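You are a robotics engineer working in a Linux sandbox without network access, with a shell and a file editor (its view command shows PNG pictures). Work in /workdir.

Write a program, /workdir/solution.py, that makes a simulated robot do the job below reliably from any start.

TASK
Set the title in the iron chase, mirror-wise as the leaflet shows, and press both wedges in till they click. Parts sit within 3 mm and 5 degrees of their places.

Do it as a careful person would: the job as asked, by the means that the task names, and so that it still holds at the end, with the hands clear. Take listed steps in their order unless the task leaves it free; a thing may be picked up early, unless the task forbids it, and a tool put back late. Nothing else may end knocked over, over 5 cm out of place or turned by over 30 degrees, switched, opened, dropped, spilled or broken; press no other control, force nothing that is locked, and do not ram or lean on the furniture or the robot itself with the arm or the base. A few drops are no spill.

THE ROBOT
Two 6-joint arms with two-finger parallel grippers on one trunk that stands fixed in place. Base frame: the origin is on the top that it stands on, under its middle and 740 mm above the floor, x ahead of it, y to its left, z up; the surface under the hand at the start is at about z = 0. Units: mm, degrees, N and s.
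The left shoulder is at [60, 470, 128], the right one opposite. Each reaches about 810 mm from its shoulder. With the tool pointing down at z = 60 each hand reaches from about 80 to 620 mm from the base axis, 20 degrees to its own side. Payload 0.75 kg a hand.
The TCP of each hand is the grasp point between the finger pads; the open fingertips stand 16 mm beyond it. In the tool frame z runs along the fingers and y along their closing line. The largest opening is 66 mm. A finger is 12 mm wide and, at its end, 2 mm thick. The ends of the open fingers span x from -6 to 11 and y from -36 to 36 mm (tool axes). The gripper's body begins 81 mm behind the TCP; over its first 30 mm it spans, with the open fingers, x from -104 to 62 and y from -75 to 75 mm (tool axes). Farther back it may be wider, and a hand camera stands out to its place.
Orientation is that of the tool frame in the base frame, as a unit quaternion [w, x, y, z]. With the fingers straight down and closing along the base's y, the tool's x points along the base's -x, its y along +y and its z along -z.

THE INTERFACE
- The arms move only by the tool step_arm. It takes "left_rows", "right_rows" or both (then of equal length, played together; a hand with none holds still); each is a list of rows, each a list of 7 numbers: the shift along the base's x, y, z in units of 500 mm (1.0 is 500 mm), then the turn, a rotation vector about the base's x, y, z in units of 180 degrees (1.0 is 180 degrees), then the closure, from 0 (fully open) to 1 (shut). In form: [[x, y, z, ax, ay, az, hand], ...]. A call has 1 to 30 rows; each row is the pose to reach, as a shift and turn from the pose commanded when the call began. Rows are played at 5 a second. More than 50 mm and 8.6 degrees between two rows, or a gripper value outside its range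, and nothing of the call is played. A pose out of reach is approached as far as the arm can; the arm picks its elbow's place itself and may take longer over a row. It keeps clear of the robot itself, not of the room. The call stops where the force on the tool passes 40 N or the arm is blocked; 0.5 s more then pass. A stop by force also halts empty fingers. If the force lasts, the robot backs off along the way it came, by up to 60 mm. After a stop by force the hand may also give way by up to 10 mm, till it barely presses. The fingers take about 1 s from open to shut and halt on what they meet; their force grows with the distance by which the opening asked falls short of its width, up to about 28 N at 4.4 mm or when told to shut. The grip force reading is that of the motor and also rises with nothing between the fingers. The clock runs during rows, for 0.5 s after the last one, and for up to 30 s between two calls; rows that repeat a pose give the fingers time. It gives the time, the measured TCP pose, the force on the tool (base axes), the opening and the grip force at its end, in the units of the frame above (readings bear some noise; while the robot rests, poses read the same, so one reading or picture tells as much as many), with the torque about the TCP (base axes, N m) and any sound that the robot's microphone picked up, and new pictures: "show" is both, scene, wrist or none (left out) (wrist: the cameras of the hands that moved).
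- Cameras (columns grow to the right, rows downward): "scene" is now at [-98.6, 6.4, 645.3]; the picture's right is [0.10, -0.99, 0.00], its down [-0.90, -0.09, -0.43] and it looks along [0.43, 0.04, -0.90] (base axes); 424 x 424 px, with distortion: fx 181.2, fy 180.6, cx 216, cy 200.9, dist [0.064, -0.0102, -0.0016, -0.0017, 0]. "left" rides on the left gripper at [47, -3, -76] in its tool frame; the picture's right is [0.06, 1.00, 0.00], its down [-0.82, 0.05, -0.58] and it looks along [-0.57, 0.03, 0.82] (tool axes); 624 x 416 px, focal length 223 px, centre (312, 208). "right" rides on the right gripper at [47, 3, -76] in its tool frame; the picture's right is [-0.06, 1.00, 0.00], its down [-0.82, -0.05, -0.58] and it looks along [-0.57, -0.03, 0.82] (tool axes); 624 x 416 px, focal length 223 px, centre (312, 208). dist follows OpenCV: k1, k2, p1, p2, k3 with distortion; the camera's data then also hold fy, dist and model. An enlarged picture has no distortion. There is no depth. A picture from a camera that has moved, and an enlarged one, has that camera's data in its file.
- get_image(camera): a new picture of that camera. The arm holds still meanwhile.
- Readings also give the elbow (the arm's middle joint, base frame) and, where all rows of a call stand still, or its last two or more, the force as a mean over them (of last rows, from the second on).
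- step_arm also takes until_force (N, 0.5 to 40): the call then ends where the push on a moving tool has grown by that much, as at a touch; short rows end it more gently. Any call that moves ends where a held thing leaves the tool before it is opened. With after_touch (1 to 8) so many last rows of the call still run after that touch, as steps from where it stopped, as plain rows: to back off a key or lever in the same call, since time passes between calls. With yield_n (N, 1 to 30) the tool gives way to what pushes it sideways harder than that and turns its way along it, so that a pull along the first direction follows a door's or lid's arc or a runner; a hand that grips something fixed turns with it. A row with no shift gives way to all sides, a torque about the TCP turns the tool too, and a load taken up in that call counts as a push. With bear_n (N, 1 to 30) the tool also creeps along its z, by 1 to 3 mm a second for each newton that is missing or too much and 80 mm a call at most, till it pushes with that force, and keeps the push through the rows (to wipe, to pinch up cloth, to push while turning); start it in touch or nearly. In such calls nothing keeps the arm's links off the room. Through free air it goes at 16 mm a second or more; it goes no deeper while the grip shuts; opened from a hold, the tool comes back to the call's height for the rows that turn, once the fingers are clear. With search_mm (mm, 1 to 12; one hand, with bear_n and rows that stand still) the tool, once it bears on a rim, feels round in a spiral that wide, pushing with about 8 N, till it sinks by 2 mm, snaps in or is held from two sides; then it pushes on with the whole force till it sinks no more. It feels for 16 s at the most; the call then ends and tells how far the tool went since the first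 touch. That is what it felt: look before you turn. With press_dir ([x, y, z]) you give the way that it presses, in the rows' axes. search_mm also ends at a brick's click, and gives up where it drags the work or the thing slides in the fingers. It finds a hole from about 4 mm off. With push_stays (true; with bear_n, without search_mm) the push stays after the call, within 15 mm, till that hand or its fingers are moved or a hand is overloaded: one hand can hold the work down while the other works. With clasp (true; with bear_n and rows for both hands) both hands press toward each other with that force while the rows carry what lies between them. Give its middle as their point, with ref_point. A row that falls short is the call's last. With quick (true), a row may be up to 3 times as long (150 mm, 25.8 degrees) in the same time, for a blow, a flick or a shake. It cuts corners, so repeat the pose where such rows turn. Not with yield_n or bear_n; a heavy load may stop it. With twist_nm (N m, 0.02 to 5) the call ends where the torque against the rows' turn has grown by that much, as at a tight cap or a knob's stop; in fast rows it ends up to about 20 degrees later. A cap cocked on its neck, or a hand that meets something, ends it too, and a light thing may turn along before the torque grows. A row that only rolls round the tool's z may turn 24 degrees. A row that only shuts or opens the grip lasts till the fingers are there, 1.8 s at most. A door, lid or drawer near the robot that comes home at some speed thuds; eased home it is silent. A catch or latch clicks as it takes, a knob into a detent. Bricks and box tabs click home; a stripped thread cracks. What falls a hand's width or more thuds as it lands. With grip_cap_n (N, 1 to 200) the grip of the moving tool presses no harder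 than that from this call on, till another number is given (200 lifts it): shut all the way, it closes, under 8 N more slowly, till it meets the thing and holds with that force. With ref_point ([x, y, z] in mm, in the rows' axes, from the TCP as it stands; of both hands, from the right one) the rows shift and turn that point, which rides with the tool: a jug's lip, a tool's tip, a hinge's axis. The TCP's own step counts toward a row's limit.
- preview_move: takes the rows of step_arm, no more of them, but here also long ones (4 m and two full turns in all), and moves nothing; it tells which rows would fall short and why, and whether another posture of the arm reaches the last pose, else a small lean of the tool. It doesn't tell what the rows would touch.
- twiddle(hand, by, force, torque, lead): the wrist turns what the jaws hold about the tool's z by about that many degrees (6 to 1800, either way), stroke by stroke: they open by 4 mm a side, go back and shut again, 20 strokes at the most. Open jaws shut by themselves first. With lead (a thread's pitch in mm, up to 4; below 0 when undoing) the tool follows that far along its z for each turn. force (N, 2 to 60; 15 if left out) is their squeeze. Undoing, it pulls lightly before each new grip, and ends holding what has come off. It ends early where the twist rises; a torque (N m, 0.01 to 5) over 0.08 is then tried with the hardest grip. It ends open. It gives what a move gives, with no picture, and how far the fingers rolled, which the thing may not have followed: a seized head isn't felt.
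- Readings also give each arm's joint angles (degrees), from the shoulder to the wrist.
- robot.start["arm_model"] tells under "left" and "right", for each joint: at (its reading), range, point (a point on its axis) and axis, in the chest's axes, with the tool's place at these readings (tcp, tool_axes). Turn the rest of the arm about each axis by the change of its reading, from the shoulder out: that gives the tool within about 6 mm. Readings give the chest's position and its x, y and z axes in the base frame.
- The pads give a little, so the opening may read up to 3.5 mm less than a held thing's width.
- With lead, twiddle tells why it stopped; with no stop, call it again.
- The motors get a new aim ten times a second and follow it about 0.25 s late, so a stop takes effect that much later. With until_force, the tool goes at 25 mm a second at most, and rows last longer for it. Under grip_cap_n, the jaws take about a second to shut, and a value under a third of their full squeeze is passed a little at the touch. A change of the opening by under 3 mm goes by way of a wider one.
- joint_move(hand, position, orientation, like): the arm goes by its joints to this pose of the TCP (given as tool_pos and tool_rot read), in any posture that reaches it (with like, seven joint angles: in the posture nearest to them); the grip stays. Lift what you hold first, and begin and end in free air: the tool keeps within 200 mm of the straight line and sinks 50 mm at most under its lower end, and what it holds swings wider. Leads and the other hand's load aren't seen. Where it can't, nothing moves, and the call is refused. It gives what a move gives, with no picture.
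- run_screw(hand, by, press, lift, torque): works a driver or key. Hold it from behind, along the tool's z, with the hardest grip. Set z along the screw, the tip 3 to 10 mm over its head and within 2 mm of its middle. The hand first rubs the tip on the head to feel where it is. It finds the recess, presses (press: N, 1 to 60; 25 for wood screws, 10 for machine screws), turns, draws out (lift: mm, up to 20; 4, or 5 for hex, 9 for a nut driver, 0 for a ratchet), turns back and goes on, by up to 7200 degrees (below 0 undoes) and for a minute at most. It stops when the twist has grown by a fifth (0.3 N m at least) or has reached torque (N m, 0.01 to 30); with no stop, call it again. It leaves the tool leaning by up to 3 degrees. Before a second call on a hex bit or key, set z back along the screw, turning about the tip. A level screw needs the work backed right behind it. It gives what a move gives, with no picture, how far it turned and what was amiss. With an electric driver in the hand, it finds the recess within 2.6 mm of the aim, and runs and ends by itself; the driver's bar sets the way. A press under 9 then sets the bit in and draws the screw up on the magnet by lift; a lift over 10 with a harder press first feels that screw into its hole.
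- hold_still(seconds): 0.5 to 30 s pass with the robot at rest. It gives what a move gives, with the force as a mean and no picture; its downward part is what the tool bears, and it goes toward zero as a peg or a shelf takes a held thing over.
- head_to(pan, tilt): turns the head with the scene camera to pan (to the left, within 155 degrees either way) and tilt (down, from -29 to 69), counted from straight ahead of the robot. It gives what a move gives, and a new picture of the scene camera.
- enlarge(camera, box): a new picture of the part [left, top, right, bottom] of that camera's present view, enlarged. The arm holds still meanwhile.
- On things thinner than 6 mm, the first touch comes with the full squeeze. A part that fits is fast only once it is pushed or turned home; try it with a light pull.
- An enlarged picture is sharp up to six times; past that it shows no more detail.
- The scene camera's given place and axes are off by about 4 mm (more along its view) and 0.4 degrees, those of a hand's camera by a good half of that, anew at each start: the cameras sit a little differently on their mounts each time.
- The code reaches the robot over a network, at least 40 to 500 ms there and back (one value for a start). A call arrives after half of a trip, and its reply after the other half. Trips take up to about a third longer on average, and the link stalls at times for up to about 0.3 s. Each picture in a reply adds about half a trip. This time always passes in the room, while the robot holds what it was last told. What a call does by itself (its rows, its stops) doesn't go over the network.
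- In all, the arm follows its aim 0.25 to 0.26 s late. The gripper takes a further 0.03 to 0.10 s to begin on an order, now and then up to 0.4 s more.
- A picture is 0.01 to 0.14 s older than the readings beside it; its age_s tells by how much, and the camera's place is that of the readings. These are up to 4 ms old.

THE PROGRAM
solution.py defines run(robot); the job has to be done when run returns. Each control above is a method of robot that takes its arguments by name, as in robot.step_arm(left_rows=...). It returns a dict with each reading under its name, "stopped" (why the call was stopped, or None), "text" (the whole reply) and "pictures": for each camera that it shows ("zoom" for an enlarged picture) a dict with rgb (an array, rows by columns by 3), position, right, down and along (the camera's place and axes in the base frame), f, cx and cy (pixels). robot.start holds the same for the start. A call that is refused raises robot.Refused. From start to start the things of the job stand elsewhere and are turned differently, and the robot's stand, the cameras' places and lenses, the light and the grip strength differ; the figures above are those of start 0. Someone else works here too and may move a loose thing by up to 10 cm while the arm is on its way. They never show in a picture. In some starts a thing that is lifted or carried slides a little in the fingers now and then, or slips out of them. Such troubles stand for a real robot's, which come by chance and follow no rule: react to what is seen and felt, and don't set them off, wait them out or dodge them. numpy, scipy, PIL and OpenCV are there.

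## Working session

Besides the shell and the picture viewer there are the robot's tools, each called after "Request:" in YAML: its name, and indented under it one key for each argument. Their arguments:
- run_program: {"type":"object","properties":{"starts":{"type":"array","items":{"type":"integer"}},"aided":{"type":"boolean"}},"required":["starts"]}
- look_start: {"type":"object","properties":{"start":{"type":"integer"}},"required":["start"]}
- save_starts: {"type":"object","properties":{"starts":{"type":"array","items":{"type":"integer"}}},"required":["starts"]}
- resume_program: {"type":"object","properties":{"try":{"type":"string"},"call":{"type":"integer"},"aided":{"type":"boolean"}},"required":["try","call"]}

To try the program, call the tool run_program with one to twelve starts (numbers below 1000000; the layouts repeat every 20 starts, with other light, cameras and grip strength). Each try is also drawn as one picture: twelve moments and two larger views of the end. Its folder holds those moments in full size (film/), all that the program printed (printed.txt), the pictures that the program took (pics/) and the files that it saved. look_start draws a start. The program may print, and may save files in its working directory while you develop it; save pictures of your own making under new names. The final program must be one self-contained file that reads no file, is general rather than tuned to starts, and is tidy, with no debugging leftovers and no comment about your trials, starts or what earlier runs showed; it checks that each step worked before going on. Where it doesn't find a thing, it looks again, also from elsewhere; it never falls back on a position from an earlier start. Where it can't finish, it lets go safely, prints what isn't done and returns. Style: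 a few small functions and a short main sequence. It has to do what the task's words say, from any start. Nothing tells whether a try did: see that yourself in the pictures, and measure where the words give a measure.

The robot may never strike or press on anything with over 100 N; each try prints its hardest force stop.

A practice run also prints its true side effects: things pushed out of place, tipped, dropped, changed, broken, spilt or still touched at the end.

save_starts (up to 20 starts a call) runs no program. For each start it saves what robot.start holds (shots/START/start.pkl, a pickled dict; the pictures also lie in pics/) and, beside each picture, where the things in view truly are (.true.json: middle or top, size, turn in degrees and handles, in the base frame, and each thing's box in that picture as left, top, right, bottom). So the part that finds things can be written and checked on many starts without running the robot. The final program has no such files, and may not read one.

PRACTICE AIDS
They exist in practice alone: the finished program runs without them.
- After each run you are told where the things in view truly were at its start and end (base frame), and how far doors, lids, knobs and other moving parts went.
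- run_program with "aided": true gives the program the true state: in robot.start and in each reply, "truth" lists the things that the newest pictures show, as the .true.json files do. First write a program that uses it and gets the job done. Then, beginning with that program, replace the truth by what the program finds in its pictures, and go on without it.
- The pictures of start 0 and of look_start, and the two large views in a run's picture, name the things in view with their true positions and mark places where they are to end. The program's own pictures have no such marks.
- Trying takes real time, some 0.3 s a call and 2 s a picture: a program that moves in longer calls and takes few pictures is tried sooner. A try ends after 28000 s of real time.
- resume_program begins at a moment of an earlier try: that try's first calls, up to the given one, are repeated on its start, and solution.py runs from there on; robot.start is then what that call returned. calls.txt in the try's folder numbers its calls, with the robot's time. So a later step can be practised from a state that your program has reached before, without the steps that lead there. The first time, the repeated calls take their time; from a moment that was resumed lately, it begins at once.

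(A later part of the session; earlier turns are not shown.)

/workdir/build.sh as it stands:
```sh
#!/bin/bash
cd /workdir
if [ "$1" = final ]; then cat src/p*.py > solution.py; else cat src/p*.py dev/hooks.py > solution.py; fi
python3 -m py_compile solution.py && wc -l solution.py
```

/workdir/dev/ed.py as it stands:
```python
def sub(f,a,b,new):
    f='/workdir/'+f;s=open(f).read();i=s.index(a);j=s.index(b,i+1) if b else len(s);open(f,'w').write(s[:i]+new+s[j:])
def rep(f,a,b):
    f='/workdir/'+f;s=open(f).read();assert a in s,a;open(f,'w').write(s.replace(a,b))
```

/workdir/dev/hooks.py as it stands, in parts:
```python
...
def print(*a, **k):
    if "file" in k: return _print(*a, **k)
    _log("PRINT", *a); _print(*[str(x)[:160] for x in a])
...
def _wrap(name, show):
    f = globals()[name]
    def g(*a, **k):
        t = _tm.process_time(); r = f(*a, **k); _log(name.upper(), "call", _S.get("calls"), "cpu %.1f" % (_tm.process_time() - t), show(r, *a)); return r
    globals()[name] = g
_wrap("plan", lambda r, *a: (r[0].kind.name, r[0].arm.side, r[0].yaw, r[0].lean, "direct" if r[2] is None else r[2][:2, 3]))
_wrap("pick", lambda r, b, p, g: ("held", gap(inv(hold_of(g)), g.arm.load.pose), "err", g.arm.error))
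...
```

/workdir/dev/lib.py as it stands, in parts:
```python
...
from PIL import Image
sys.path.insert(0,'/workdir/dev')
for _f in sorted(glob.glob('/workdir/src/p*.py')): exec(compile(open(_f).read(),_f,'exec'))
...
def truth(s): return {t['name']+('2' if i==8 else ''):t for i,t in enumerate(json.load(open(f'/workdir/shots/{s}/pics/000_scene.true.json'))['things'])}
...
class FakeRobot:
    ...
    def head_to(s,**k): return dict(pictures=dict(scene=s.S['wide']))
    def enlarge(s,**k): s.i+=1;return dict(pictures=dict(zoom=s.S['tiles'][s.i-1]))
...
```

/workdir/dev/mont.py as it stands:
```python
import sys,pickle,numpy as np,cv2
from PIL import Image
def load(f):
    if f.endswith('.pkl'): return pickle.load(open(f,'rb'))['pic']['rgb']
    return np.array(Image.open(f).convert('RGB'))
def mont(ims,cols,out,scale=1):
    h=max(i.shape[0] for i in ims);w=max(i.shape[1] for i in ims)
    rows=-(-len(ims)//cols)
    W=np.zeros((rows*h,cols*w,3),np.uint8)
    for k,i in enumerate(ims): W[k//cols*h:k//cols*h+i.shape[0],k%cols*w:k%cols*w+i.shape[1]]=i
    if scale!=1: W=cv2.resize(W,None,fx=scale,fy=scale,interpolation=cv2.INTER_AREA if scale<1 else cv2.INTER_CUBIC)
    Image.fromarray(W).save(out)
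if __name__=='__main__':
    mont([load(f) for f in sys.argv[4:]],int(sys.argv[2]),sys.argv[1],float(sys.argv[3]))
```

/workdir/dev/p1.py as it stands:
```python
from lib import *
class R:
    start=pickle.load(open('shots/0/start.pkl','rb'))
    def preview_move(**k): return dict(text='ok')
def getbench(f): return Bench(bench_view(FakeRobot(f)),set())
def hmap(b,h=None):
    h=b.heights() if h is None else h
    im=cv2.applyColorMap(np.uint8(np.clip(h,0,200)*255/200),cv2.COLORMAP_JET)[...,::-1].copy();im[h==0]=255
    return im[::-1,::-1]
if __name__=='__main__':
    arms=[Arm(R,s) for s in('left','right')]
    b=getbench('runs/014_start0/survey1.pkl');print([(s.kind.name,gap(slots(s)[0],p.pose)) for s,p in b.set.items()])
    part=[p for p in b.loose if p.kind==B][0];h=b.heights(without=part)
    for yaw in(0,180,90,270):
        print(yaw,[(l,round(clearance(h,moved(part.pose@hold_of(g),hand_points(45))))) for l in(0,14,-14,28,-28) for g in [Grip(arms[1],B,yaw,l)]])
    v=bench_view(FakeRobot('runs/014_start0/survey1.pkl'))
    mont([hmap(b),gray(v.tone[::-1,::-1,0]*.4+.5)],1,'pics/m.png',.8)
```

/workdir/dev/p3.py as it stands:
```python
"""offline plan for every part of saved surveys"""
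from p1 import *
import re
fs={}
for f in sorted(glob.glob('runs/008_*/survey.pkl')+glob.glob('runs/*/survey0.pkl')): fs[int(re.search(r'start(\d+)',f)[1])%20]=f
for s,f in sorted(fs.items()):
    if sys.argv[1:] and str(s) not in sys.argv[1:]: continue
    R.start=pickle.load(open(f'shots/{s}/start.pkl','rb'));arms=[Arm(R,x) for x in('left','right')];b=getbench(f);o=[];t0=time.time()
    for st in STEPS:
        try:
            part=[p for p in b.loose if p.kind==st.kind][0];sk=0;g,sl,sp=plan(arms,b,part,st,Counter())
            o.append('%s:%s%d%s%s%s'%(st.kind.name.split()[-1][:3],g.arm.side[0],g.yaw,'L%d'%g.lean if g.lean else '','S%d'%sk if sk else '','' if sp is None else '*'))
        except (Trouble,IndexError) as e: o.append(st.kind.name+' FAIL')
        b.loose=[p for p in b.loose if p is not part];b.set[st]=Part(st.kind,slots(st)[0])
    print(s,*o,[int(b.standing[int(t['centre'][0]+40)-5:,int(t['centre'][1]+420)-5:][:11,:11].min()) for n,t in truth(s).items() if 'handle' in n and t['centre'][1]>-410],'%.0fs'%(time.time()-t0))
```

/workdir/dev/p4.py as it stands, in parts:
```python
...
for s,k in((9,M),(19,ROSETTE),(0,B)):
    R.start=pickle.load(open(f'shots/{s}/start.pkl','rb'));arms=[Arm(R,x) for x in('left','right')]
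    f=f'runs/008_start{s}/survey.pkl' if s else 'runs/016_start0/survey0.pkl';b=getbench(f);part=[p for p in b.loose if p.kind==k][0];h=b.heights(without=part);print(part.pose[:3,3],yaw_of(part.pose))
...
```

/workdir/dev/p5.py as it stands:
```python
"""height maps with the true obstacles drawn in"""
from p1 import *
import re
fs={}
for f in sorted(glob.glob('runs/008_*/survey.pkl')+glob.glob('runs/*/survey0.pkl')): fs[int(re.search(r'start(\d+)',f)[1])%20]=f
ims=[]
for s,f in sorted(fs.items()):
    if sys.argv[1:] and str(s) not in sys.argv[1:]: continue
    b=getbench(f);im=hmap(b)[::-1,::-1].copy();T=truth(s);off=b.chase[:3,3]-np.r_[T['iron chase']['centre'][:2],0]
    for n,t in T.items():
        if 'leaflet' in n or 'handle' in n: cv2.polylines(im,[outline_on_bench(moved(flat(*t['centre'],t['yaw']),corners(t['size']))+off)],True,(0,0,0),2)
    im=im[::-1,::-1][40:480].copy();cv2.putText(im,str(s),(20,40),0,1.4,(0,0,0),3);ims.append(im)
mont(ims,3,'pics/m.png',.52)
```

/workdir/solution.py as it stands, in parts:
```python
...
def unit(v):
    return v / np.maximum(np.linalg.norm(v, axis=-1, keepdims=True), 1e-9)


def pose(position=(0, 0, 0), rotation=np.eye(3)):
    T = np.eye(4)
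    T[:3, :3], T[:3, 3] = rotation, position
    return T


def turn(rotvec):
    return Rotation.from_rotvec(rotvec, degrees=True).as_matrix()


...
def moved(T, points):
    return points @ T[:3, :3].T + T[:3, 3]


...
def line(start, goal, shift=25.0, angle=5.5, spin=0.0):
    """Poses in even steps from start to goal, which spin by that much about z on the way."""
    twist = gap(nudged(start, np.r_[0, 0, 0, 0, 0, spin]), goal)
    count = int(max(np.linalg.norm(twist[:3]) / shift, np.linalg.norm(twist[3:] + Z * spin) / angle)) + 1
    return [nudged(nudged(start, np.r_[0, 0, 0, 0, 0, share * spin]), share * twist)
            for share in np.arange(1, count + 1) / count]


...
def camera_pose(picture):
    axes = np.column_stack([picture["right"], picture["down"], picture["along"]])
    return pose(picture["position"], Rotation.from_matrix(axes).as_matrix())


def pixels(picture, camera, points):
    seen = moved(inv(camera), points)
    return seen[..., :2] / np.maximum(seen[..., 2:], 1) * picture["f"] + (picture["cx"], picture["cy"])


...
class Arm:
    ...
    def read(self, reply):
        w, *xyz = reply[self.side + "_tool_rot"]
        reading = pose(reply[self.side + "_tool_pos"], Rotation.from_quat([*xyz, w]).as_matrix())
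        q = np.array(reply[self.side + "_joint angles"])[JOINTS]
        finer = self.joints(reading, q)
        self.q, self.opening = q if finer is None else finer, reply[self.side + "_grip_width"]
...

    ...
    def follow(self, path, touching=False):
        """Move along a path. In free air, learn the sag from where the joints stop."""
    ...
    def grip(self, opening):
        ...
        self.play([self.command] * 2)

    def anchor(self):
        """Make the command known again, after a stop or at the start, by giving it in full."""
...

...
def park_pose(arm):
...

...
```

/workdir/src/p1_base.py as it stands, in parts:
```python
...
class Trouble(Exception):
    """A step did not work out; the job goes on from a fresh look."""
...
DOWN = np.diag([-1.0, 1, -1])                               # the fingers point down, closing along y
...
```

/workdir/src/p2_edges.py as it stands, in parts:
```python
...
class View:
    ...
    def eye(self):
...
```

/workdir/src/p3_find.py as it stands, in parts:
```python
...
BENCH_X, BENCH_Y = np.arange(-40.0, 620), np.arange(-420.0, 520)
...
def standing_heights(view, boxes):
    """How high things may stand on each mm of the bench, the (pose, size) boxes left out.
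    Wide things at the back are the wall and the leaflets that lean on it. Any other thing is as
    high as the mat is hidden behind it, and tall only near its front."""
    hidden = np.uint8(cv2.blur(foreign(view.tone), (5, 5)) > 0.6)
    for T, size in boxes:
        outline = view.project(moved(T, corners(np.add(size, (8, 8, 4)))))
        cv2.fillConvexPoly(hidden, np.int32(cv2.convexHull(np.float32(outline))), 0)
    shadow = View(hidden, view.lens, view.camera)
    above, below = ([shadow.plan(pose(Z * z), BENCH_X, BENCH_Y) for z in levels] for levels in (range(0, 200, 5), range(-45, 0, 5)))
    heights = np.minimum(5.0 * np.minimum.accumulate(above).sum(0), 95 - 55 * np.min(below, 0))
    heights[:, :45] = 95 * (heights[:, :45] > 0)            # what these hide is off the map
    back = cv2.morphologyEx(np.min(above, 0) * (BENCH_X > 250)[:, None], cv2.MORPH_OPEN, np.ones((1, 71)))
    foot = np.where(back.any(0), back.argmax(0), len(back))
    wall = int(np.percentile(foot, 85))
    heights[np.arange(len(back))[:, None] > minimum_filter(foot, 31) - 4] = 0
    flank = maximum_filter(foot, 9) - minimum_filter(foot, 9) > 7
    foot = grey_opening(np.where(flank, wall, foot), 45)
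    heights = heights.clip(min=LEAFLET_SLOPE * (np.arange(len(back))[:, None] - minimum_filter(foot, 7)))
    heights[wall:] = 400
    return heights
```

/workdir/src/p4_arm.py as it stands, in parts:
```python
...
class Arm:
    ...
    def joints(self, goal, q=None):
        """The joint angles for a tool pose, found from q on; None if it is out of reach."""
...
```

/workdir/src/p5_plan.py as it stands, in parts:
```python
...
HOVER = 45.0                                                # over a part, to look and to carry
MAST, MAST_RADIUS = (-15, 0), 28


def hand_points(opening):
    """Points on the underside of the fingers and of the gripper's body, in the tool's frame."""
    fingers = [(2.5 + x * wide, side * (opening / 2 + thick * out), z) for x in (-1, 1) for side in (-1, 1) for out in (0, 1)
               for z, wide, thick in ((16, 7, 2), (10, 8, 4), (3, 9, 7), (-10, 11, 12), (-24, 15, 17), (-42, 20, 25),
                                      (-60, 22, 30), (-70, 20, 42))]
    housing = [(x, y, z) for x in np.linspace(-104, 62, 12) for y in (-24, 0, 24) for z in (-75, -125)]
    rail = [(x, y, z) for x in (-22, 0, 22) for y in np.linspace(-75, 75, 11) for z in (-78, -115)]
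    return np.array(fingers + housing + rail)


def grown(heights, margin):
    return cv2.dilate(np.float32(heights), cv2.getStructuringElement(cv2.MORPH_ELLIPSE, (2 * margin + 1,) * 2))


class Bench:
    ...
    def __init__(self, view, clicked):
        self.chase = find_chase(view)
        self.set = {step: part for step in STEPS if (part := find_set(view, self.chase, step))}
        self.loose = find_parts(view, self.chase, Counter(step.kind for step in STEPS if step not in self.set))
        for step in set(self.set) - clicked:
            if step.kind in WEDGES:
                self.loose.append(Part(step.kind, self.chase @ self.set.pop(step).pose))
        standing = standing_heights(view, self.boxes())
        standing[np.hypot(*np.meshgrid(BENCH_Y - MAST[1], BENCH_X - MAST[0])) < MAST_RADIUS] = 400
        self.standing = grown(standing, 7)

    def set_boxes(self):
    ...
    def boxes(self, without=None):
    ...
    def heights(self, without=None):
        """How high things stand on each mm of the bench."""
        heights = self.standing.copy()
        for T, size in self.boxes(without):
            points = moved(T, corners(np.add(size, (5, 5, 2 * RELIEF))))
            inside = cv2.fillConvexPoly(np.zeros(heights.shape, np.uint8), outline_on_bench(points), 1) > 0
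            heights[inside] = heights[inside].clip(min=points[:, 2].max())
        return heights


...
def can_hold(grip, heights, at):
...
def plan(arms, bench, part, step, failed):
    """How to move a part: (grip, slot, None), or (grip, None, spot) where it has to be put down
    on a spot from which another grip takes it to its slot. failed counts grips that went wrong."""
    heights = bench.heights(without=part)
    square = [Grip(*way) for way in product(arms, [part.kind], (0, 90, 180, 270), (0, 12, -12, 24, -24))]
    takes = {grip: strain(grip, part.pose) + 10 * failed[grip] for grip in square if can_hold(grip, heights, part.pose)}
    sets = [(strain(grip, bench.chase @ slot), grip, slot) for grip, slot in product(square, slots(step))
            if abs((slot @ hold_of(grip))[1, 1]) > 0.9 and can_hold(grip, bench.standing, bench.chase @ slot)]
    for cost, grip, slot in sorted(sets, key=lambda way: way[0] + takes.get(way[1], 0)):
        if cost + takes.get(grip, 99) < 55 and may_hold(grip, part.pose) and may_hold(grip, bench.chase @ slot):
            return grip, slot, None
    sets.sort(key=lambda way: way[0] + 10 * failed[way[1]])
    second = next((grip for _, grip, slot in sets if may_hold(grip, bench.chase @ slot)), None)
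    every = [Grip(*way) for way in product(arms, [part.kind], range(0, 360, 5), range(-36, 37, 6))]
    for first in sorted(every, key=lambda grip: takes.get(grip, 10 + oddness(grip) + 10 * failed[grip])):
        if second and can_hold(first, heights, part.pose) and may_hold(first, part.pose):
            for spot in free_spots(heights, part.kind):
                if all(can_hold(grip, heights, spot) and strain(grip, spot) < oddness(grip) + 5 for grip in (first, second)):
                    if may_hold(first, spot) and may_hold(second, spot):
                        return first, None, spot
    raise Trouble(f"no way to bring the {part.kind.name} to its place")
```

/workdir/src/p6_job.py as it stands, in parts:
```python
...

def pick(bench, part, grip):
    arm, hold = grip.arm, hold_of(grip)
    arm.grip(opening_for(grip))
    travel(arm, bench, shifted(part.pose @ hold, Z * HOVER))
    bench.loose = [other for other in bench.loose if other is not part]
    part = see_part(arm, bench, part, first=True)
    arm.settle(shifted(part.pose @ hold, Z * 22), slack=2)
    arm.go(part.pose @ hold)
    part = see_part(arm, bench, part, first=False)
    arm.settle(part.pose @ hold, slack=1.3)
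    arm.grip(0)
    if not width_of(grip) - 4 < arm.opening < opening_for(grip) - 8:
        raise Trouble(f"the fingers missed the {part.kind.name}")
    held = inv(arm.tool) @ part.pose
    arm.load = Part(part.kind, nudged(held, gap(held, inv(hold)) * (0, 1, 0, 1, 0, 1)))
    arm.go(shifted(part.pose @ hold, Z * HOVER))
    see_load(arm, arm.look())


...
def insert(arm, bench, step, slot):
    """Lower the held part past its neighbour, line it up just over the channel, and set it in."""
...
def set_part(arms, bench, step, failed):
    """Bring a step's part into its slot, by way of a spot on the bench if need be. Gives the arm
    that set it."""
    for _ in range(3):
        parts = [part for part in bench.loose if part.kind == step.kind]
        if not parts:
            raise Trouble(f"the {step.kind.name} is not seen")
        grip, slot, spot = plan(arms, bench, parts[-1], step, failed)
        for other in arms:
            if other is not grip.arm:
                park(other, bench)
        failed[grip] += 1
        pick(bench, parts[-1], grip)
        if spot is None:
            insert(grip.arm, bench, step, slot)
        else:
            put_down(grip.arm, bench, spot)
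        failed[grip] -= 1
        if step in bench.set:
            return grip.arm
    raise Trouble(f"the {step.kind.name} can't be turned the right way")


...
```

```bash
cd /workdir && cat src/p*.py > solution.py && cat >> solution.py <<'EOF'

import pickle
def run(robot):
    arms = [Arm(robot, side) for side in ("left", "right")]
    for arm in arms:
        arm.anchor(); arm.follow(line(arm.tool, park_pose(arm)))
    l, r = arms
    def jm(arm, T):
        *xyz, w = Rotation.from_matrix(T[:3, :3]).as_quat()
        rep = robot.joint_move(hand=arm.side, position=list(T[:3, 3]), orientation=[w, *xyz]); arm.read(rep); arm.command = T
    def frame(p, z, roll):
        z = unit(np.array(z, float)); x = unit(Z - z * z[2])
        return pose(p, np.column_stack([x, np.cross(z, x), z]) @ turn(Z * roll))
    l.grip(44)
    wide = robot.head_to(pan=10, tilt=40)["pictures"]["scene"]
    out = []
    jm(l, frame((250, 0, 350), (0.2, -1, 0), 0))
    jm(r, frame((270, -190, 380), (0.1, 1, 0.45), 0))
    for roll in (0, 45, 135, 90, -45):
        jm(l, frame((250, 0, 350), (0.2, -1, 0), roll))
        c = pixels(wide, camera_pose(wide), moved(l.tool, np.array([0, 0, -90.0])))
        p = robot.enlarge(camera="scene", box=[int(c[0] - 60), int(c[1] - 60), int(c[0] + 60), int(c[1] + 60)])["pictures"]["zoom"]
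        out.append(dict(tool=l.tool, opening=l.opening, scene=p, right=robot.get_image(camera="right")["pictures"]["right"]))
    pickle.dump(out, open("hand.pkl", "wb"))
EOF
python3 -m py_compile solution.py
```

```text
(no output)
```

Request:
run_program:
  starts: [0]
  aided: true

```text
start 0: the program crashed; ended at 20 s after 10 calls; force stops 0; side effects: none; picture: runs/020_start0/film.png
truly, at the start (base frame, mm): iron chase middle [301.0, 1.0, 9.0], turned -178.0 degrees; letter m type middle [206.0, -116.0, 12.0], turned 74.0 degrees; letter u type middle [103.0, 127.0, 12.0], turned -96.0 degrees; letter b type middle [405.0, -217.0, 12.0], turned -53.0 degrees; letter l type middle [172.0, 89.0, 12.0], turned -72.0 degrees; letter a type middle [311.0, 399.0, 12.0], turned -150.0 degrees; rosette type middle [148.0, 17.0, 12.0], turned -90.0 degrees; wooden spacer middle [321.0, 187.0, 10.0], turned -51.0 degrees; wooden spacer middle [284.0, -178.0, 10.0], turned -70.0 degrees; red wedge middle [291.0, 125.0, 11.0], turned 5.0 degrees; orange wedge middle [464.0, 316.0, 11.0], turned 173.0 degrees; title leaflet middle [476.0, 41.0, 147.0], turned -90.0 degrees; green handle middle [375.0, -275.0, 45.0], turned -90.0 degrees; red handle middle [305.0, -275.0, 45.0], turned -90.0 degrees; blue handle middle [235.0, -275.0, 45.0], turned -90.0 degrees; white handle middle [335.0, -340.0, 45.0], turned -90.0 degrees
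truly, at the end (base frame, mm): iron chase middle [301.0, 1.0, 9.0], turned -178.0 degrees; letter m type middle [206.0, -116.0, 12.0], turned 74.0 degrees; letter u type middle [103.0, 127.0, 12.0], turned -96.0 degrees; letter b type middle [405.0, -217.0, 12.0], turned -53.0 degrees; letter l type middle [172.0, 89.0, 12.0], turned -72.0 degrees; letter a type middle [311.0, 399.0, 12.0], turned -150.0 degrees; rosette type middle [148.0, 17.0, 12.0], turned -90.0 degrees; wooden spacer middle [321.0, 187.0, 10.0], turned -51.0 degrees; wooden spacer middle [284.0, -178.0, 10.0], turned -70.0 degrees; red wedge middle [291.0, 125.0, 11.0], turned 5.0 degrees; orange wedge middle [464.0, 316.0, 11.0], turned 173.0 degrees; iron tool stand middle [310.0, -520.0, 17.0], turned -90.0 degrees; ferrule middle [225.0, -465.0, 7.0], turned -90.0 degrees; ferrule middle [225.0, -520.0, 7.0], turned -90.0 degrees; tool leaflet middle [481.0, -520.0, 147.0], turned -90.0 degrees; ferrule middle [225.0, -410.0, 7.0], turned -90.0 degrees
Traceback (most recent call last):
  File "solution.py", line 1109, in run
    jm(r, frame((270, -190, 380), (0.1, 1, 0.45), 0))
    ~~^^^^^^^^^^^^^^^^^^^^^^^^^^^^^^^^^^^^^^^^^^^^^^^
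  File "solution.py", line 1101, in jm
    rep = robot.joint_move(hand=arm.side, position=list(T[:3, 3]), orientation=[w, *xyz]); arm.read(rep); arm.command = T
Refused: it found no way there; nothing moved
```

```bash
cd /workdir && python3 - <<'EOF'
s=open('solution.py').read()
s=s.replace("    jm(r, frame((270, -190, 380), (0.1, 1, 0.45), 0))\n","""    for p, z in (((280, -170, 330), (0.2, 1, 0.5)), ((280, -170, 300), (0.4, 1, 0.3)), ((290, -150, 290), (0.4, 1, 0))):
        try: jm(r, frame(p, z, 0)); break
        except robot.Refused: pass
""").replace("        jm(l, frame((250, 0, 350), (0.2, -1, 0), roll))\n","        try: jm(l, frame((250, 0, 350), (0.2, -1, 0), roll))\n        except robot.Refused: continue\n")
open('solution.py','w').write(s)
EOF
```

```text
(no output)
```

Request:
resume_program:
  try: "020_start0"
  call: 0
  aided: true

```text
refused: call: 1 to 9 in that try
```

Request:
run_program:
  starts: [0]
  aided: true

```text
start 0: the program ran to its end; ended at 43 s after 27 calls; force stops 0; side effects: none; picture: runs/021_start0/film.png
truly, at the start (base frame, mm): iron chase middle [301.0, 1.0, 9.0], turned -178.0 degrees; letter m type middle [206.0, -116.0, 12.0], turned 74.0 degrees; letter u type middle [103.0, 127.0, 12.0], turned -96.0 degrees; letter b type middle [405.0, -217.0, 12.0], turned -53.0 degrees; letter l type middle [172.0, 89.0, 12.0], turned -72.0 degrees; letter a type middle [311.0, 399.0, 12.0], turned -150.0 degrees; rosette type middle [148.0, 17.0, 12.0], turned -90.0 degrees; wooden spacer middle [321.0, 187.0, 10.0], turned -51.0 degrees; wooden spacer middle [284.0, -178.0, 10.0], turned -70.0 degrees; red wedge middle [291.0, 125.0, 11.0], turned 5.0 degrees; orange wedge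 middle [464.0, 316.0, 11.0], turned 173.0 degrees; title leaflet middle [476.0, 41.0, 147.0], turned -90.0 degrees; green handle middle [375.0, -275.0, 45.0], turned -90.0 degrees; red handle middle [305.0, -275.0, 45.0], turned -90.0 degrees; blue handle middle [235.0, -275.0, 45.0], turned -90.0 degrees; white handle middle [335.0, -340.0, 45.0], turned -90.0 degrees
truly, at the end (base frame, mm): iron chase middle [301.0, 1.0, 9.0], turned -178.0 degrees; letter m type middle [206.0, -116.0, 12.0], turned 74.0 degrees; letter u type middle [103.0, 127.0, 12.0], turned -96.0 degrees; letter b type middle [405.0, -217.0, 12.0], turned -53.0 degrees; letter l type middle [172.0, 89.0, 12.0], turned -72.0 degrees; letter a type middle [311.0, 399.0, 12.0], turned -150.0 degrees; rosette type middle [148.0, 17.0, 12.0], turned -90.0 degrees; wooden spacer middle [321.0, 187.0, 10.0], turned -51.0 degrees; wooden spacer middle [284.0, -178.0, 10.0], turned -70.0 degrees; red wedge middle [291.0, 125.0, 11.0], turned 5.0 degrees; orange wedge middle [464.0, 316.0, 11.0], turned 173.0 degrees; red handle middle [305.0, -275.0, 45.0], turned -90.0 degrees; blue handle middle [235.0, -275.0, 45.0], turned -90.0 degrees; green handle middle [375.0, -275.0, 45.0], turned -90.0 degrees; title leaflet middle [476.0, 41.0, 147.0], turned -90.0 degrees; white handle middle [335.0, -340.0, 45.0], turned -90.0 degrees
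```

```bash
cd /workdir && cat > dev/hv.py <<'EOF'
from lib import *
D=pickle.load(open(sorted(glob.glob('runs/*/hand.pkl'))[-1],'rb'));ims=[]
cam=sys.argv[1]
for k in map(int,sys.argv[2:]):
    d=D[k];p=d[cam];im=((p['rgb']/255.)**.45*255).astype(np.uint8);s=620/im.shape[1];im=cv2.resize(im,None,fx=s,fy=s,interpolation=cv2.INTER_CUBIC)
    H=hand_points(d['opening'])
    for h,u in zip(H,pixels(p,camera_pose(p),moved(d['tool'],H))*s): cv2.circle(im,tuple(np.int32(u)),2,(0,255,255) if h[2]>-72 else (255,0,0) if h[2]>-100 else (255,255,0),-1)
    ims.append(im)
mont(ims,2,'pics/m.png',1);print(len(D))
EOF
python3 dev/hv.py scene 0 3 1 4
```

```text
5
```

View /workdir/pics/m.png

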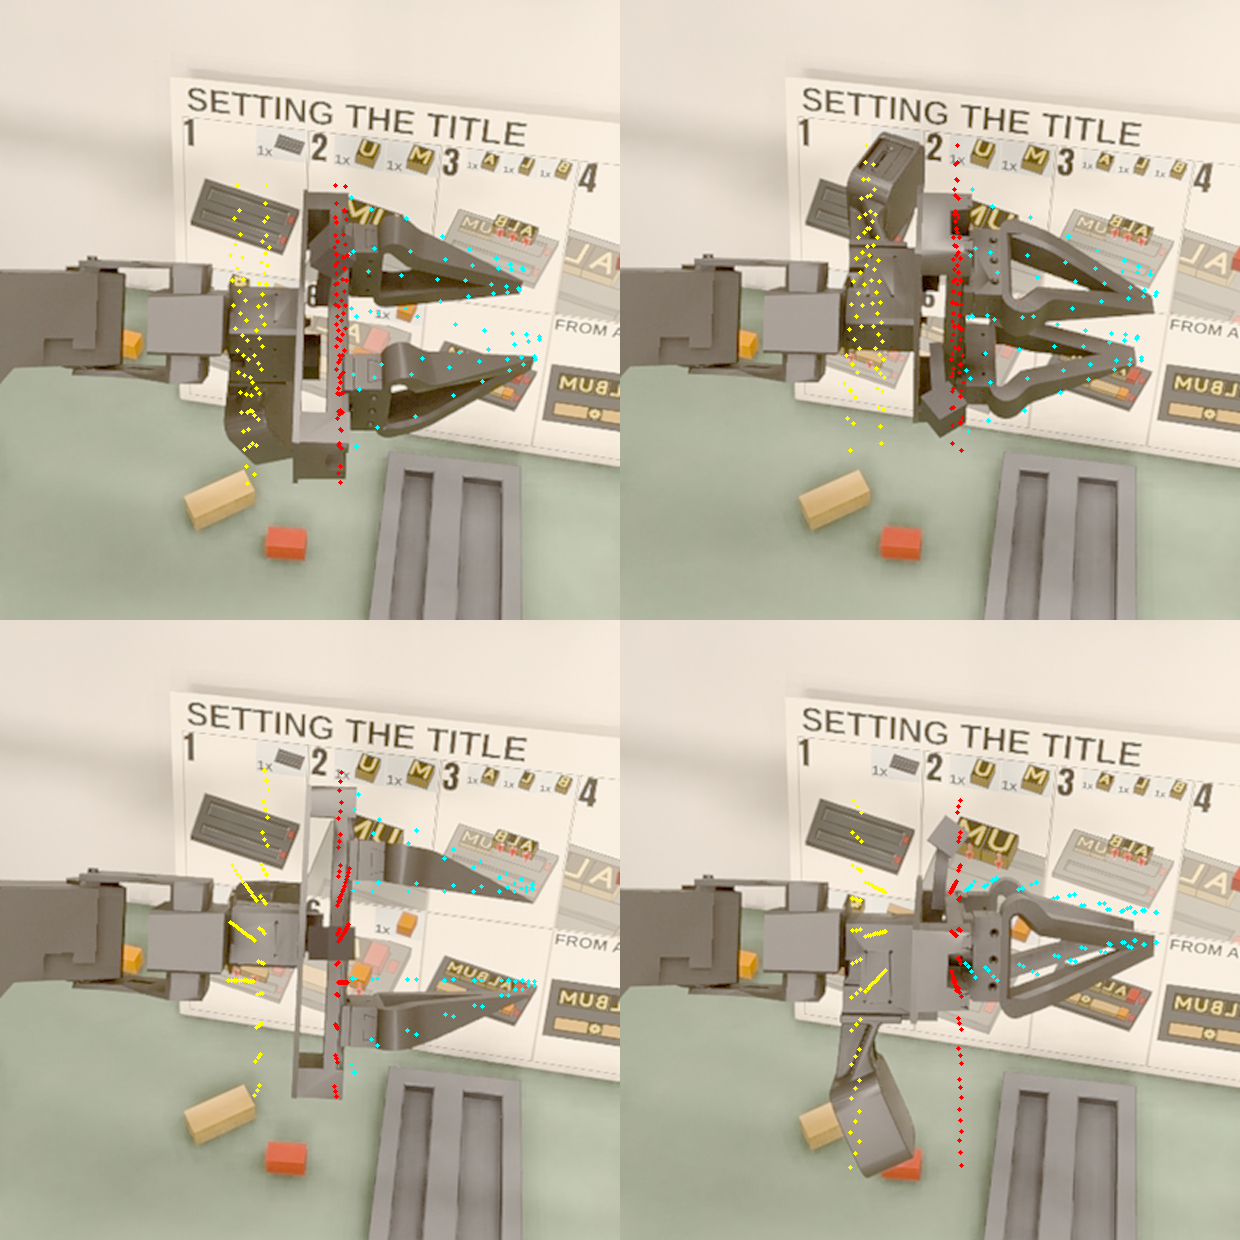

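```bash
cd /workdir && cat > /tmp/e.py <<'EOF'
exec(open('dev/ed.py').read())
sub('src/p5_plan.py','def hand_points','def grown','''def hand_points(opening):
    """Points on the outside of the fingers, the gripper's body and the wrist, in the tool's frame."""
    fingers = [(2.5 + x * wide, side * (opening / 2 + thick * out), z) for x in (-1, 1) for side in (-1, 1) for out in (0, 1)
               for z, wide, thick in ((16, 7, 2), (10, 8, 4), (3, 9, 7), (-10, 12, 12), (-24, 17, 17), (-42, 24, 24), (-54, 27, 26))]
    rail = product((-24, 0, 24), np.linspace(-75, 75, 13), (-72, -100))
    camera = product((38, 52, 66), (-15, 0, 15), (-73, -95))
    housing = product(np.linspace(-104, -30, 6), (-24, 0, 24), (-98, -140))
    wrist = product((-33, 33), (-33, 33), (-140, -180, -230))
    return np.array([*fingers, *rail, *camera, *housing, *wrist])


''')
EOF
python3 /tmp/e.py; cat > dev/p6.py <<'EOF'
"""leaflet edges of the map against the truth"""
from p1 import *
import re
fs={}
for f in sorted(glob.glob('runs/008_*/survey.pkl')+glob.glob('runs/*/survey0.pkl')): fs[int(re.search(r'start(\d+)',f)[1])%20]=f
for s,f in sorted(fs.items()):
    b=getbench(f);T=truth(s);off=b.chase[:3,3]-np.r_[T['iron chase']['centre'][:2],0];o=[]
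    if np.abs(off).max()>12: print(s,'chase moved');continue
    for n,t in T.items():
        if 'leaflet' not in n: continue
        c=np.array(t['centre'])+off;foot=c[0]-60.5;row=b.standing[int(foot+45+40)]
        j=int(np.clip(c[1],-400,500)+420)
        if row[j]<80: o.append('%s ?'%n);continue
        lo=hi=j
        while lo>0 and row[lo-1]>80: lo-=1
        while hi<len(row)-1 and row[hi+1]>80: hi+=1
        o.append('%s margin -y %s +y %s foot %.0f'%(n[:5],'%.0f'%(c[1]-210-(lo-420)) if lo else '-','%.0f'%(hi-420-c[1]-210) if hi<len(row)-1 else '-',foot+45-row[j]/2.45-foot))
    print(s,*o)
EOF
python3 dev/p6.py
```

```text
0 title margin -y -0 +y -2 foot -4
3 title margin -y -2 +y 1 foot -4
9 title margin -y 0 +y 3 foot -3
10 title margin -y -2 +y -5 foot -3
11 tool  margin -y - +y -8 foot -3
12 title margin -y 0 +y 5 foot -2
16 title margin -y -1 +y -1 foot -3
17 title margin -y -94 +y -2 foot -4
19 title margin -y 3 +y -3 foot -4
```

```bash
cd /workdir && sed -i 's/minimum_filter(foot, 7)))/minimum_filter(foot, 21) + 2))/' src/p3_find.py && python3 dev/p6.py && python3 dev/p5.py 17 11 19 9 12 16; python3 dev/p3.py
```

```text
0 title margin -y 7 +y 5 foot -6
3 title margin -y 5 +y 8 foot -6
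9 title margin -y 7 +y 10 foot -5
10 title margin -y 5 +y 7 foot -6
11 tool  margin -y - +y 14 foot -5
12 title margin -y 7 +y 12 foot -4
16 title margin -y 6 +y 6 foot -5
17 title margin -y -72 +y 5 foot -6
19 title margin -y 10 +y 4 foot -6
0 M:r0 U:l0 B:r285L6* L:l0 A:l180 wed:l0 spa:r180L12 ros:l0 spa:l180 wed:l180L-24 [95, 95, 95, 95] 10s
3 M:r0 U:l180 B:r180 L:l0 A:l180 wed:r0L-12 spa:r0 ros:r0L12 spa:l0 wed:l0 [95, 95, 95, 95] 12s
9 letter M FAIL U:l0 B:r0 L:l180 A:l180 wed:r0 spa:l270L12* ros:r0 spa:l180 wed:l0 [95, 95, 95, 95] 13s
10 M:l0 U:l0 B:l0 L:l180 A:r0 wed:r0 spa:l180 ros:r0 spa:r180L12 wed:l180 [95, 95, 95, 95] 12s
11 M:l180 U:l0 B:l180L-12 L:l0 A:l0 wed:l180 spa:l0 ros:r0* spa:l0 wed:l180 [90, 95] 14s
12 M:l0 U:l180L-24* B:r180 L:l0 A:l90* wed:r0 spa:l180 ros:r0 spa:l180 wed:l0L-12 [95, 95, 95, 95] 13s
16 M:r0 U:l90L12* B:l0L-12 L:l180 A:l180 wed:r0 spa:r0 ros:r0 spa:l0 wed:l180 [95, 95, 95, 95] 12s
17 M:r180 U:r180 B:r180 L:l0 A:l0L-12 wed:r0 spa:r0 ros:r0 spa:l0 wed:r0 [0, 95, 95, 0] 13s
19 M:l0 U:l0 B:l0L24 L:l180 A:l0 wed:r0L12 spa:l0 ros:r195L12* spa:l0 wed:l0 [95, 95, 95, 95] 12s
```

View /workdir/pics/m.png

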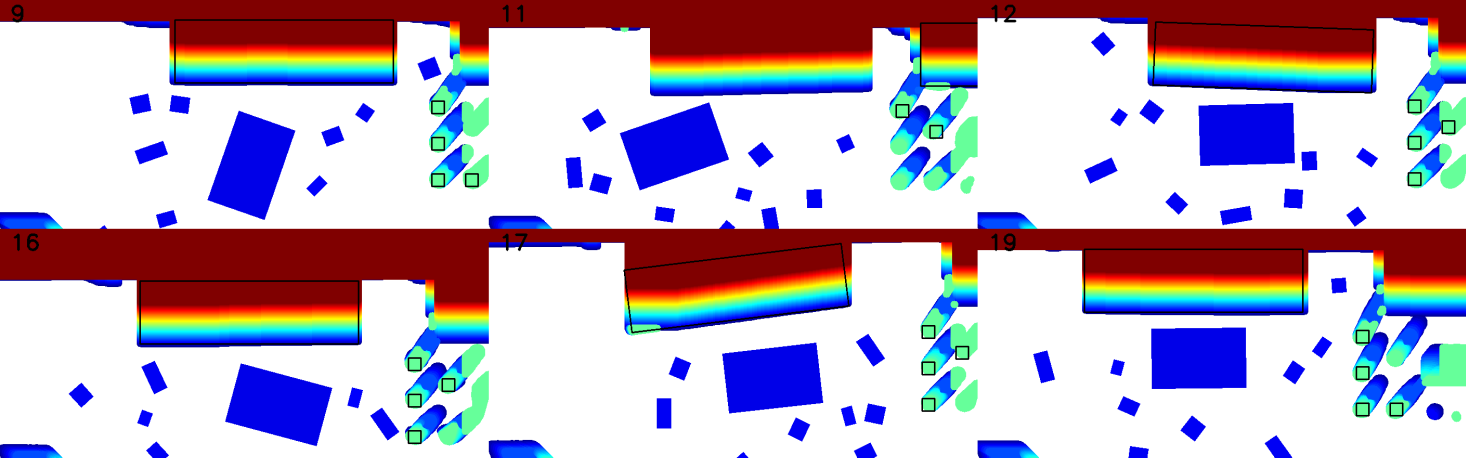

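```bash
cd /workdir && cat > /tmp/e.py <<'EOF'
exec(open('dev/ed.py').read())
rep('src/p5_plan.py','''        standing = standing_heights(view, self.boxes())
        standing[np.hypot(*np.meshgrid(BENCH_Y - MAST[1], BENCH_X - MAST[0])) < MAST_RADIUS] = 400
        self.standing = grown(standing, 7)
''','''        self.standing, self.margin = standing_heights(view, self.boxes()), MARGINS[0]
        self.standing[np.hypot(*np.meshgrid(BENCH_Y - MAST[1], BENCH_X - MAST[0])) < MAST_RADIUS] = 400
''')
rep('src/p5_plan.py','heights = self.standing.copy()','heights = grown(self.standing, self.margin)')
rep('src/p5_plan.py','''MAST, MAST_RADIUS = (-15, 0), 28
''','''MAST, MAST_RADIUS = (-15, 0), 28
MARGINS = (8, 5, 2)                                         # round standing things: as wide as can be had
''')
rep('src/p5_plan.py','''    """How to move a part: (grip, slot, None), or (grip, None, spot) where it has to be put down
    on a spot from which another grip takes it to its slot. failed counts grips that went wrong."""
    heights = bench.heights(without=part)
''','''    """How to move a part: (grip, slot, None), or (grip, None, spot) where it has to be put down
    on a spot from which another grip takes it to its slot. failed counts grips that went wrong."""
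    heights, standing = bench.heights(without=part), grown(bench.standing, bench.margin)
''')
rep('src/p5_plan.py','can_hold(grip, bench.standing, bench.chase @ slot)','can_hold(grip, standing, bench.chase @ slot)')
rep('src/p5_plan.py','''                        return first, None, spot
    raise Trouble(f"no way to bring the {part.kind.name} to its place")
''','''                        return first, None, spot
    return None


def choose(arms, bench, step, failed):
    """A part for a step and the plan for it, with the widest margin that allows one."""
    parts = [part for part in reversed(bench.loose) if part.kind == step.kind]
    if not parts:
        raise Trouble(f"the {step.kind.name} is not seen")
    for bench.margin, part in product(MARGINS, parts):
        if way := plan(arms, bench, part, step, failed):
            return part, *way
    raise Trouble(f"no way to bring the {step.kind.name} to its place")
''')
sub('src/p6_job.py','        parts = [part for part in bench.loose if part.kind','        for other in arms:','''        part, grip, slot, spot = choose(arms, bench, step, failed)
''')
rep('src/p6_job.py','pick(bench, parts[-1], grip)','pick(bench, part, grip)')
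rep('dev/hooks.py','''_wrap("plan", lambda r, *a: (r[0].kind.name, r[0].arm.side, r[0].yaw, r[0].lean, "direct" if r[2] is None else r[2][:2, 3]))''','''_wrap("choose", lambda r, *a: (r[1].kind.name, r[1].arm.side, r[1].yaw, r[1].lean, "margin", a[1].margin, r[0].pose[:2, 3], "direct" if r[3] is None else r[3][:2, 3]))''')
rep('dev/p3.py','''part=[p for p in b.loose if p.kind==st.kind][0];sk=0;g,sl,sp=plan(arms,b,part,st,Counter())''','''part,g,sl,sp=choose(arms,b,st,Counter());sk=8-b.margin''')
rep('dev/p3.py',''',[int(b.standing[int(t['centre'][0]+40)-5:,int(t['centre'][1]+420)-5:][:11,:11].min()) for n,t in truth(s).items() if 'handle' in n and t['centre'][1]>-410]''','')
EOF
python3 /tmp/e.py; python3 dev/p3.py 9 19 0; ./build.sh
```

```text
0 M:r0 U:l0 B:r285L6* L:l0 A:l180 wed:l0 spa:l180 ros:l0 spa:r0 wed:l180L-24 6s
9 M:r310S3* U:l0 B:r0 L:l180 A:l180 wed:r0 spa:l180 ros:r0 spa:l270L12* wed:l0 9s
19 M:l0 U:l0 B:l0L24 L:l180 A:l0 wed:r0L12 spa:l0 ros:r195L12* spa:l0 wed:l0 8s
1178 solution.py
```

Request:
run_program:
  starts: [0,1]
  aided: true

```text
start 0: the program ran to its end; ended at 665 s after 486 calls; force stops 0; side effects: none; picture: runs/022_start0/film.png
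truly, at the start (base frame, mm): iron chase middle [301.0, 1.0, 9.0], turned -178.0 degrees; letter m type middle [206.0, -116.0, 12.0], turned 74.0 degrees; letter u type middle [103.0, 127.0, 12.0], turned -96.0 degrees; letter b type middle [405.0, -217.0, 12.0], turned -53.0 degrees; letter l type middle [172.0, 89.0, 12.0], turned -72.0 degrees; letter a type middle [311.0, 399.0, 12.0], turned -150.0 degrees; rosette type middle [148.0, 17.0, 12.0], turned -90.0 degrees; wooden spacer middle [321.0, 187.0, 10.0], turned -51.0 degrees; wooden spacer middle [284.0, -178.0, 10.0], turned -70.0 degrees; red wedge middle [291.0, 125.0, 11.0], turned 5.0 degrees; orange wedge middle [464.0, 316.0, 11.0], turned 173.0 degrees; title leaflet middle [476.0, 41.0, 147.0], turned -90.0 degrees; green handle middle [375.0, -275.0, 45.0], turned -90.0 degrees; red handle middle [305.0, -275.0, 45.0], turned -90.0 degrees; blue handle middle [235.0, -275.0, 45.0], turned -90.0 degrees; white handle middle [335.0, -340.0, 45.0], turned -90.0 degrees
truly, at the end (base frame, mm): iron chase middle [301.0, 1.0, 9.0], turned -178.0 degrees; letter m type middle [359.0, -21.0, 20.0], turned -178.0 degrees; letter u type middle [332.0, -22.0, 20.0], turned -178.0 degrees; letter b type middle [308.0, -23.0, 20.0], turned -178.0 degrees; letter l type middle [286.0, -24.0, 20.0], turned -178.0 degrees; letter a type middle [261.0, -25.0, 20.0], turned -178.0 degrees; rosette type middle [309.0, 29.0, 20.0], turned 92.0 degrees; wooden spacer middle [346.0, 30.0, 18.0], turned 2.0 degrees; wooden spacer middle [272.0, 28.0, 18.0], turned 2.0 degrees; red wedge middle [238.0, -26.0, 19.0], turned -178.0 degrees; orange wedge middle [236.0, 26.0, 19.0], turned -178.0 degrees; iron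 tool stand middle [310.0, -520.0, 17.0], turned -90.0 degrees; ferrule middle [225.0, -465.0, 7.0], turned -90.0 degrees; ferrule middle [225.0, -520.0, 7.0], turned -90.0 degrees; tool leaflet middle [481.0, -520.0, 147.0], turned -90.0 degrees; ferrule middle [225.0, -410.0, 7.0], turned -90.0 degrees
Looking again: the orange wedge is not where it was
The title is set, and both wedges have clicked.

start 1: the program ran to its end; ended at 221 s after 200 calls; force stops 0; side effects: none; picture: runs/022_start1/film.png
truly, at the start (base frame, mm): iron chase middle [218.0, -41.0, 9.0], turned 1.0 degrees; letter m type middle [397.0, -263.0, 12.0], turned 84.0 degrees; letter u type middle [114.0, 239.0, 12.0], turned 91.0 degrees; letter b type middle [414.0, -208.0, 12.0], turned -17.0 degrees; letter l type middle [290.0, 320.0, 12.0], turned -150.0 degrees; letter a type middle [131.0, 151.0, 12.0], turned -157.0 degrees; rosette type middle [259.0, -180.0, 12.0], turned -176.0 degrees; wooden spacer middle [317.0, 72.0, 10.0], turned 86.0 degrees; wooden spacer middle [55.0, -231.0, 10.0], turned -82.0 degrees; red wedge middle [325.0, -166.0, 11.0], turned -162.0 degrees; orange wedge middle [250.0, 177.0, 11.0], turned 132.0 degrees; title leaflet middle [445.0, 70.0, 147.0], turned -91.0 degrees; red handle middle [305.0, -325.0, 45.0], turned -90.0 degrees; blue handle middle [235.0, -325.0, 45.0], turned -90.0 degrees; green handle middle [375.0, -325.0, 45.0], turned -90.0 degrees; white handle middle [335.0, -390.0, 45.0], turned -90.0 degrees
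truly, at the end (base frame, mm): iron chase middle [218.0, -41.0, 9.0], turned 1.0 degrees; letter m type middle [161.0, -18.0, 20.0], turned 1.0 degrees; letter u type middle [114.0, 239.0, 12.0], turned 91.0 degrees; letter b type middle [414.0, -208.0, 12.0], turned -17.0 degrees; letter l type middle [290.0, 320.0, 12.0], turned -150.0 degrees; letter a type middle [131.0, 151.0, 12.0], turned -157.0 degrees; rosette type middle [259.0, -180.0, 12.0], turned -176.0 degrees; wooden spacer middle [317.0, 72.0, 10.0], turned 86.0 degrees; wooden spacer middle [55.0, -231.0, 10.0], turned -82.0 degrees; red wedge middle [325.0, -166.0, 11.0], turned -162.0 degrees; orange wedge middle [250.0, 177.0, 11.0], turned 132.0 degrees; yellow handle middle [235.0, -390.0, 45.0], turned -90.0 degrees; white handle middle [335.0, -390.0, 45.0], turned -90.0 degrees; ferrule middle [225.0, -460.0, 7.0], turned -90.0 degrees; ferrule middle [225.0, -515.0, 7.0], turned -90.0 degrees; iron tool stand middle [310.0, -570.0, 17.0], turned -90.0 degrees
Looking again: the left arm was stopped
Looking again: the left arm was stopped
Looking again: the left arm was stopped
Looking again: the left arm was stopped
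Looking again: the left arm was stopped
Looking again: the left arm was stopped
Looking again: the left arm was stopped
Looking again: the left arm was stopped
Not done: letter U, letter B, letter L, letter A, red wedge, spacer, rosette, spacer, orange wedge
```

```bash
cd /workdir && ls runs/022_start1 | grep -v fit; grep -v "^ *[0-9.]* *fit" runs/022_start1/log.txt | sed -n 16,32p | cut -c1-230; tail -3 runs/022_start1/calls.txt | cut -c1-200; ls runs/*.* 2>/dev/null
```

```text
calls.txt
film
film.png
log.txt
moves.pkl
pics
printed.txt
solution.py
survey0.pkl
survey1.pkl
survey2.pkl
survey3.pkl
survey4.pkl
survey5.pkl
survey6.pkl
survey7.pkl
  45.3 SEE_CHASE call 26 cpu 0.2 est [-52.4  22.1  30.8] yaw 0.4 true [-52.6  21.9  30.5] yaw -0.0
  46.6   move right n 1 to [161.5 -18.9  48.3] miss [ 1.4 -0.7 -1.5 -0.2 -0.2 -0.3]  trim [-0.17, -0.21] w 29.3
  47.7   move right n 1 to [161.5 -18.9  48.3] miss [ 1.2  0.8  0.3  0.  -0.  -0.2]  trim [-0.2, -0.13] w 29.3
  48.8   move right n 1 to [161.5 -18.9  48.3] miss [-0.5 -0.7 -1.1 -0.2 -0.   0.1]  trim [-0.22, -0.16] w 29.3
  50.6   move right n 5 to [161.5 -18.9  30.3] miss [ 0.7 -0.6  5.2  0.   0.1 -0.2] touch trim [-0.22, -0.16] w 29.3
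  50.6 SEE_CHASE call 31 cpu 0.2 est [-56.6  23.7  20.4] yaw -0.3 true [-57.6  24.   19.5] yaw -0.0
  54.4   move right n 4 to [162.6 -18.2  70.7] miss [-1.   0.5  3.2  0.2  0.1  0.1]  trim [-0.13, -0.11] w 38.5
  54.4 INSERT call 33 cpu 1.3 ('off slot', array([ 0.6, -0.3,  2.4,  0.1,  0.1, -0.3]), 'err', array([ 0.2, -0.2, -0.2, -0.5,  0.9,  0.4]))
  54.4 preview left hand would fall short: row 14, 15, 16, 17, 18, 19, 20, 21 (row 14: the arm would meet the other arm; short by 18.0 mm and 7.0
  54.4 CHOOSE call 33 cpu 0.9 ('letter U', 'left', 180, 0, 'margin', 8, array([110.5, 235. ]), 'direct')
  61.6   move right n 22 to [ 270. -480.  240.] miss [-0.  -0.6  0.7  0.1  0.3  0.2]  trim [-0.26, 0.07] w 38.5
  65.3 REPLY step_arm stopped in row 8 (left hand): the arm was blocked (upper arm on something outside); the commanded pose is now the measured one {'the left upper arm leant on something, up to 31 N': '', 'stops so far': 1, 'sto
  66.1 REPLY joint_move None {'stops so far': 1}
  66.1 PRINT Looking again: the left arm was stopped
  67.3 REPLY step_arm None {'stops so far': 1}
  69.6 REPLY step_arm None {'the left upper arm leant on something, up to 4 N': '', 'stops so far': 1}
  69.6   move left n 6 to [270. 480. 240.] miss [ 2.6 -0.8 -3.1  0.1  0.6 -0. ]  trim [0.12, -0.15] w 52.1
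198 217.5 s preview_move
199 219.5 s step_arm
200 220.5 s step_arm
```

```bash
cd /workdir && grep -m1 "blocked" runs/022_start1/log.txt | cut -c150-600; cat > /tmp/a.py <<'EOF'
import sys;sys.path.insert(0,'/workdir/dev')
from p1 import *
ims=[]
for s in (1,0,2,5,8,13):
    st=pickle.load(open(f'shots/{s}/start.pkl','rb'));im=st['pictures']['scene']['rgb'].copy();cv2.putText(im,str(s),(10,30),0,1,(0,0,0),2);ims.append(im)
mont(ims,3,'pics/m.png',1)
R.start=pickle.load(open('shots/1/start.pkl','rb'));a=Arm(R,'left')
print(a.pivots,a.limits,a.at)
def piv(arm,q):
    T=np.eye(4);P=[]
    for rotation,axis,pivot in zip(turn(arm.axes*(q-arm.at)[:,None]),arm.axes,arm.pivots):
        P.append(moved(T,pivot));T=T@pose(pivot-rotation@pivot,rotation)
    return np.array(P)
for p in ((114,239,72),(114,239,27),(114,239,200),(103,127,72),(270,480,240)):
    q=a.joints(pose(p,DOWN));print(p,q,piv(a,q)[2])
EOF
python3 /tmp/a.py
```

```text
{'the left upper arm leant on something, up to 31 N': '', 'stops so far': 1, 'stopped in row 8 (left hand)': 'the arm was blocked (upper arm on something outside); the commanded pose is now the measured one'}
[[ 60.  469.9  80.1]
 [ 60.  469.9 128.1]
 [ 90.5 434.9 430.4]
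 [218.5 287.6 474.1]
 [282.6 213.9 495.9]
 [281.2 215.5 391.1]] [[-175.  175.]
 [-104.   70.]
 [   2.  178.]
 [-175.  175.]
 [-105.  126.]
 [-175.  175.]] [ 48.99  -2.5   79.9    0.   103.74  48.79]
(114, 239, 72) [ 76.81 -14.14 136.76   0.06  57.38  76.73] [ 56.5  485.03 433.55]
(114, 239, 27) [ 76.81  -7.57 141.07   0.06  46.5   76.71] [ 64.5  450.92 433.32]
(114, 239, 200) [ 76.81 -22.84 118.17   0.05  84.66  76.75] [ 46.   529.83 427.69]
(103, 127, 72) [ 82.83   5.04 114.93   0.05  60.02  82.75] [ 70.74 384.87 421.69]
(270, 480, 240) [ -2.74 -28.16 114.51  -0.    93.69  -2.79] [-28.98 465.68 420.68]
```

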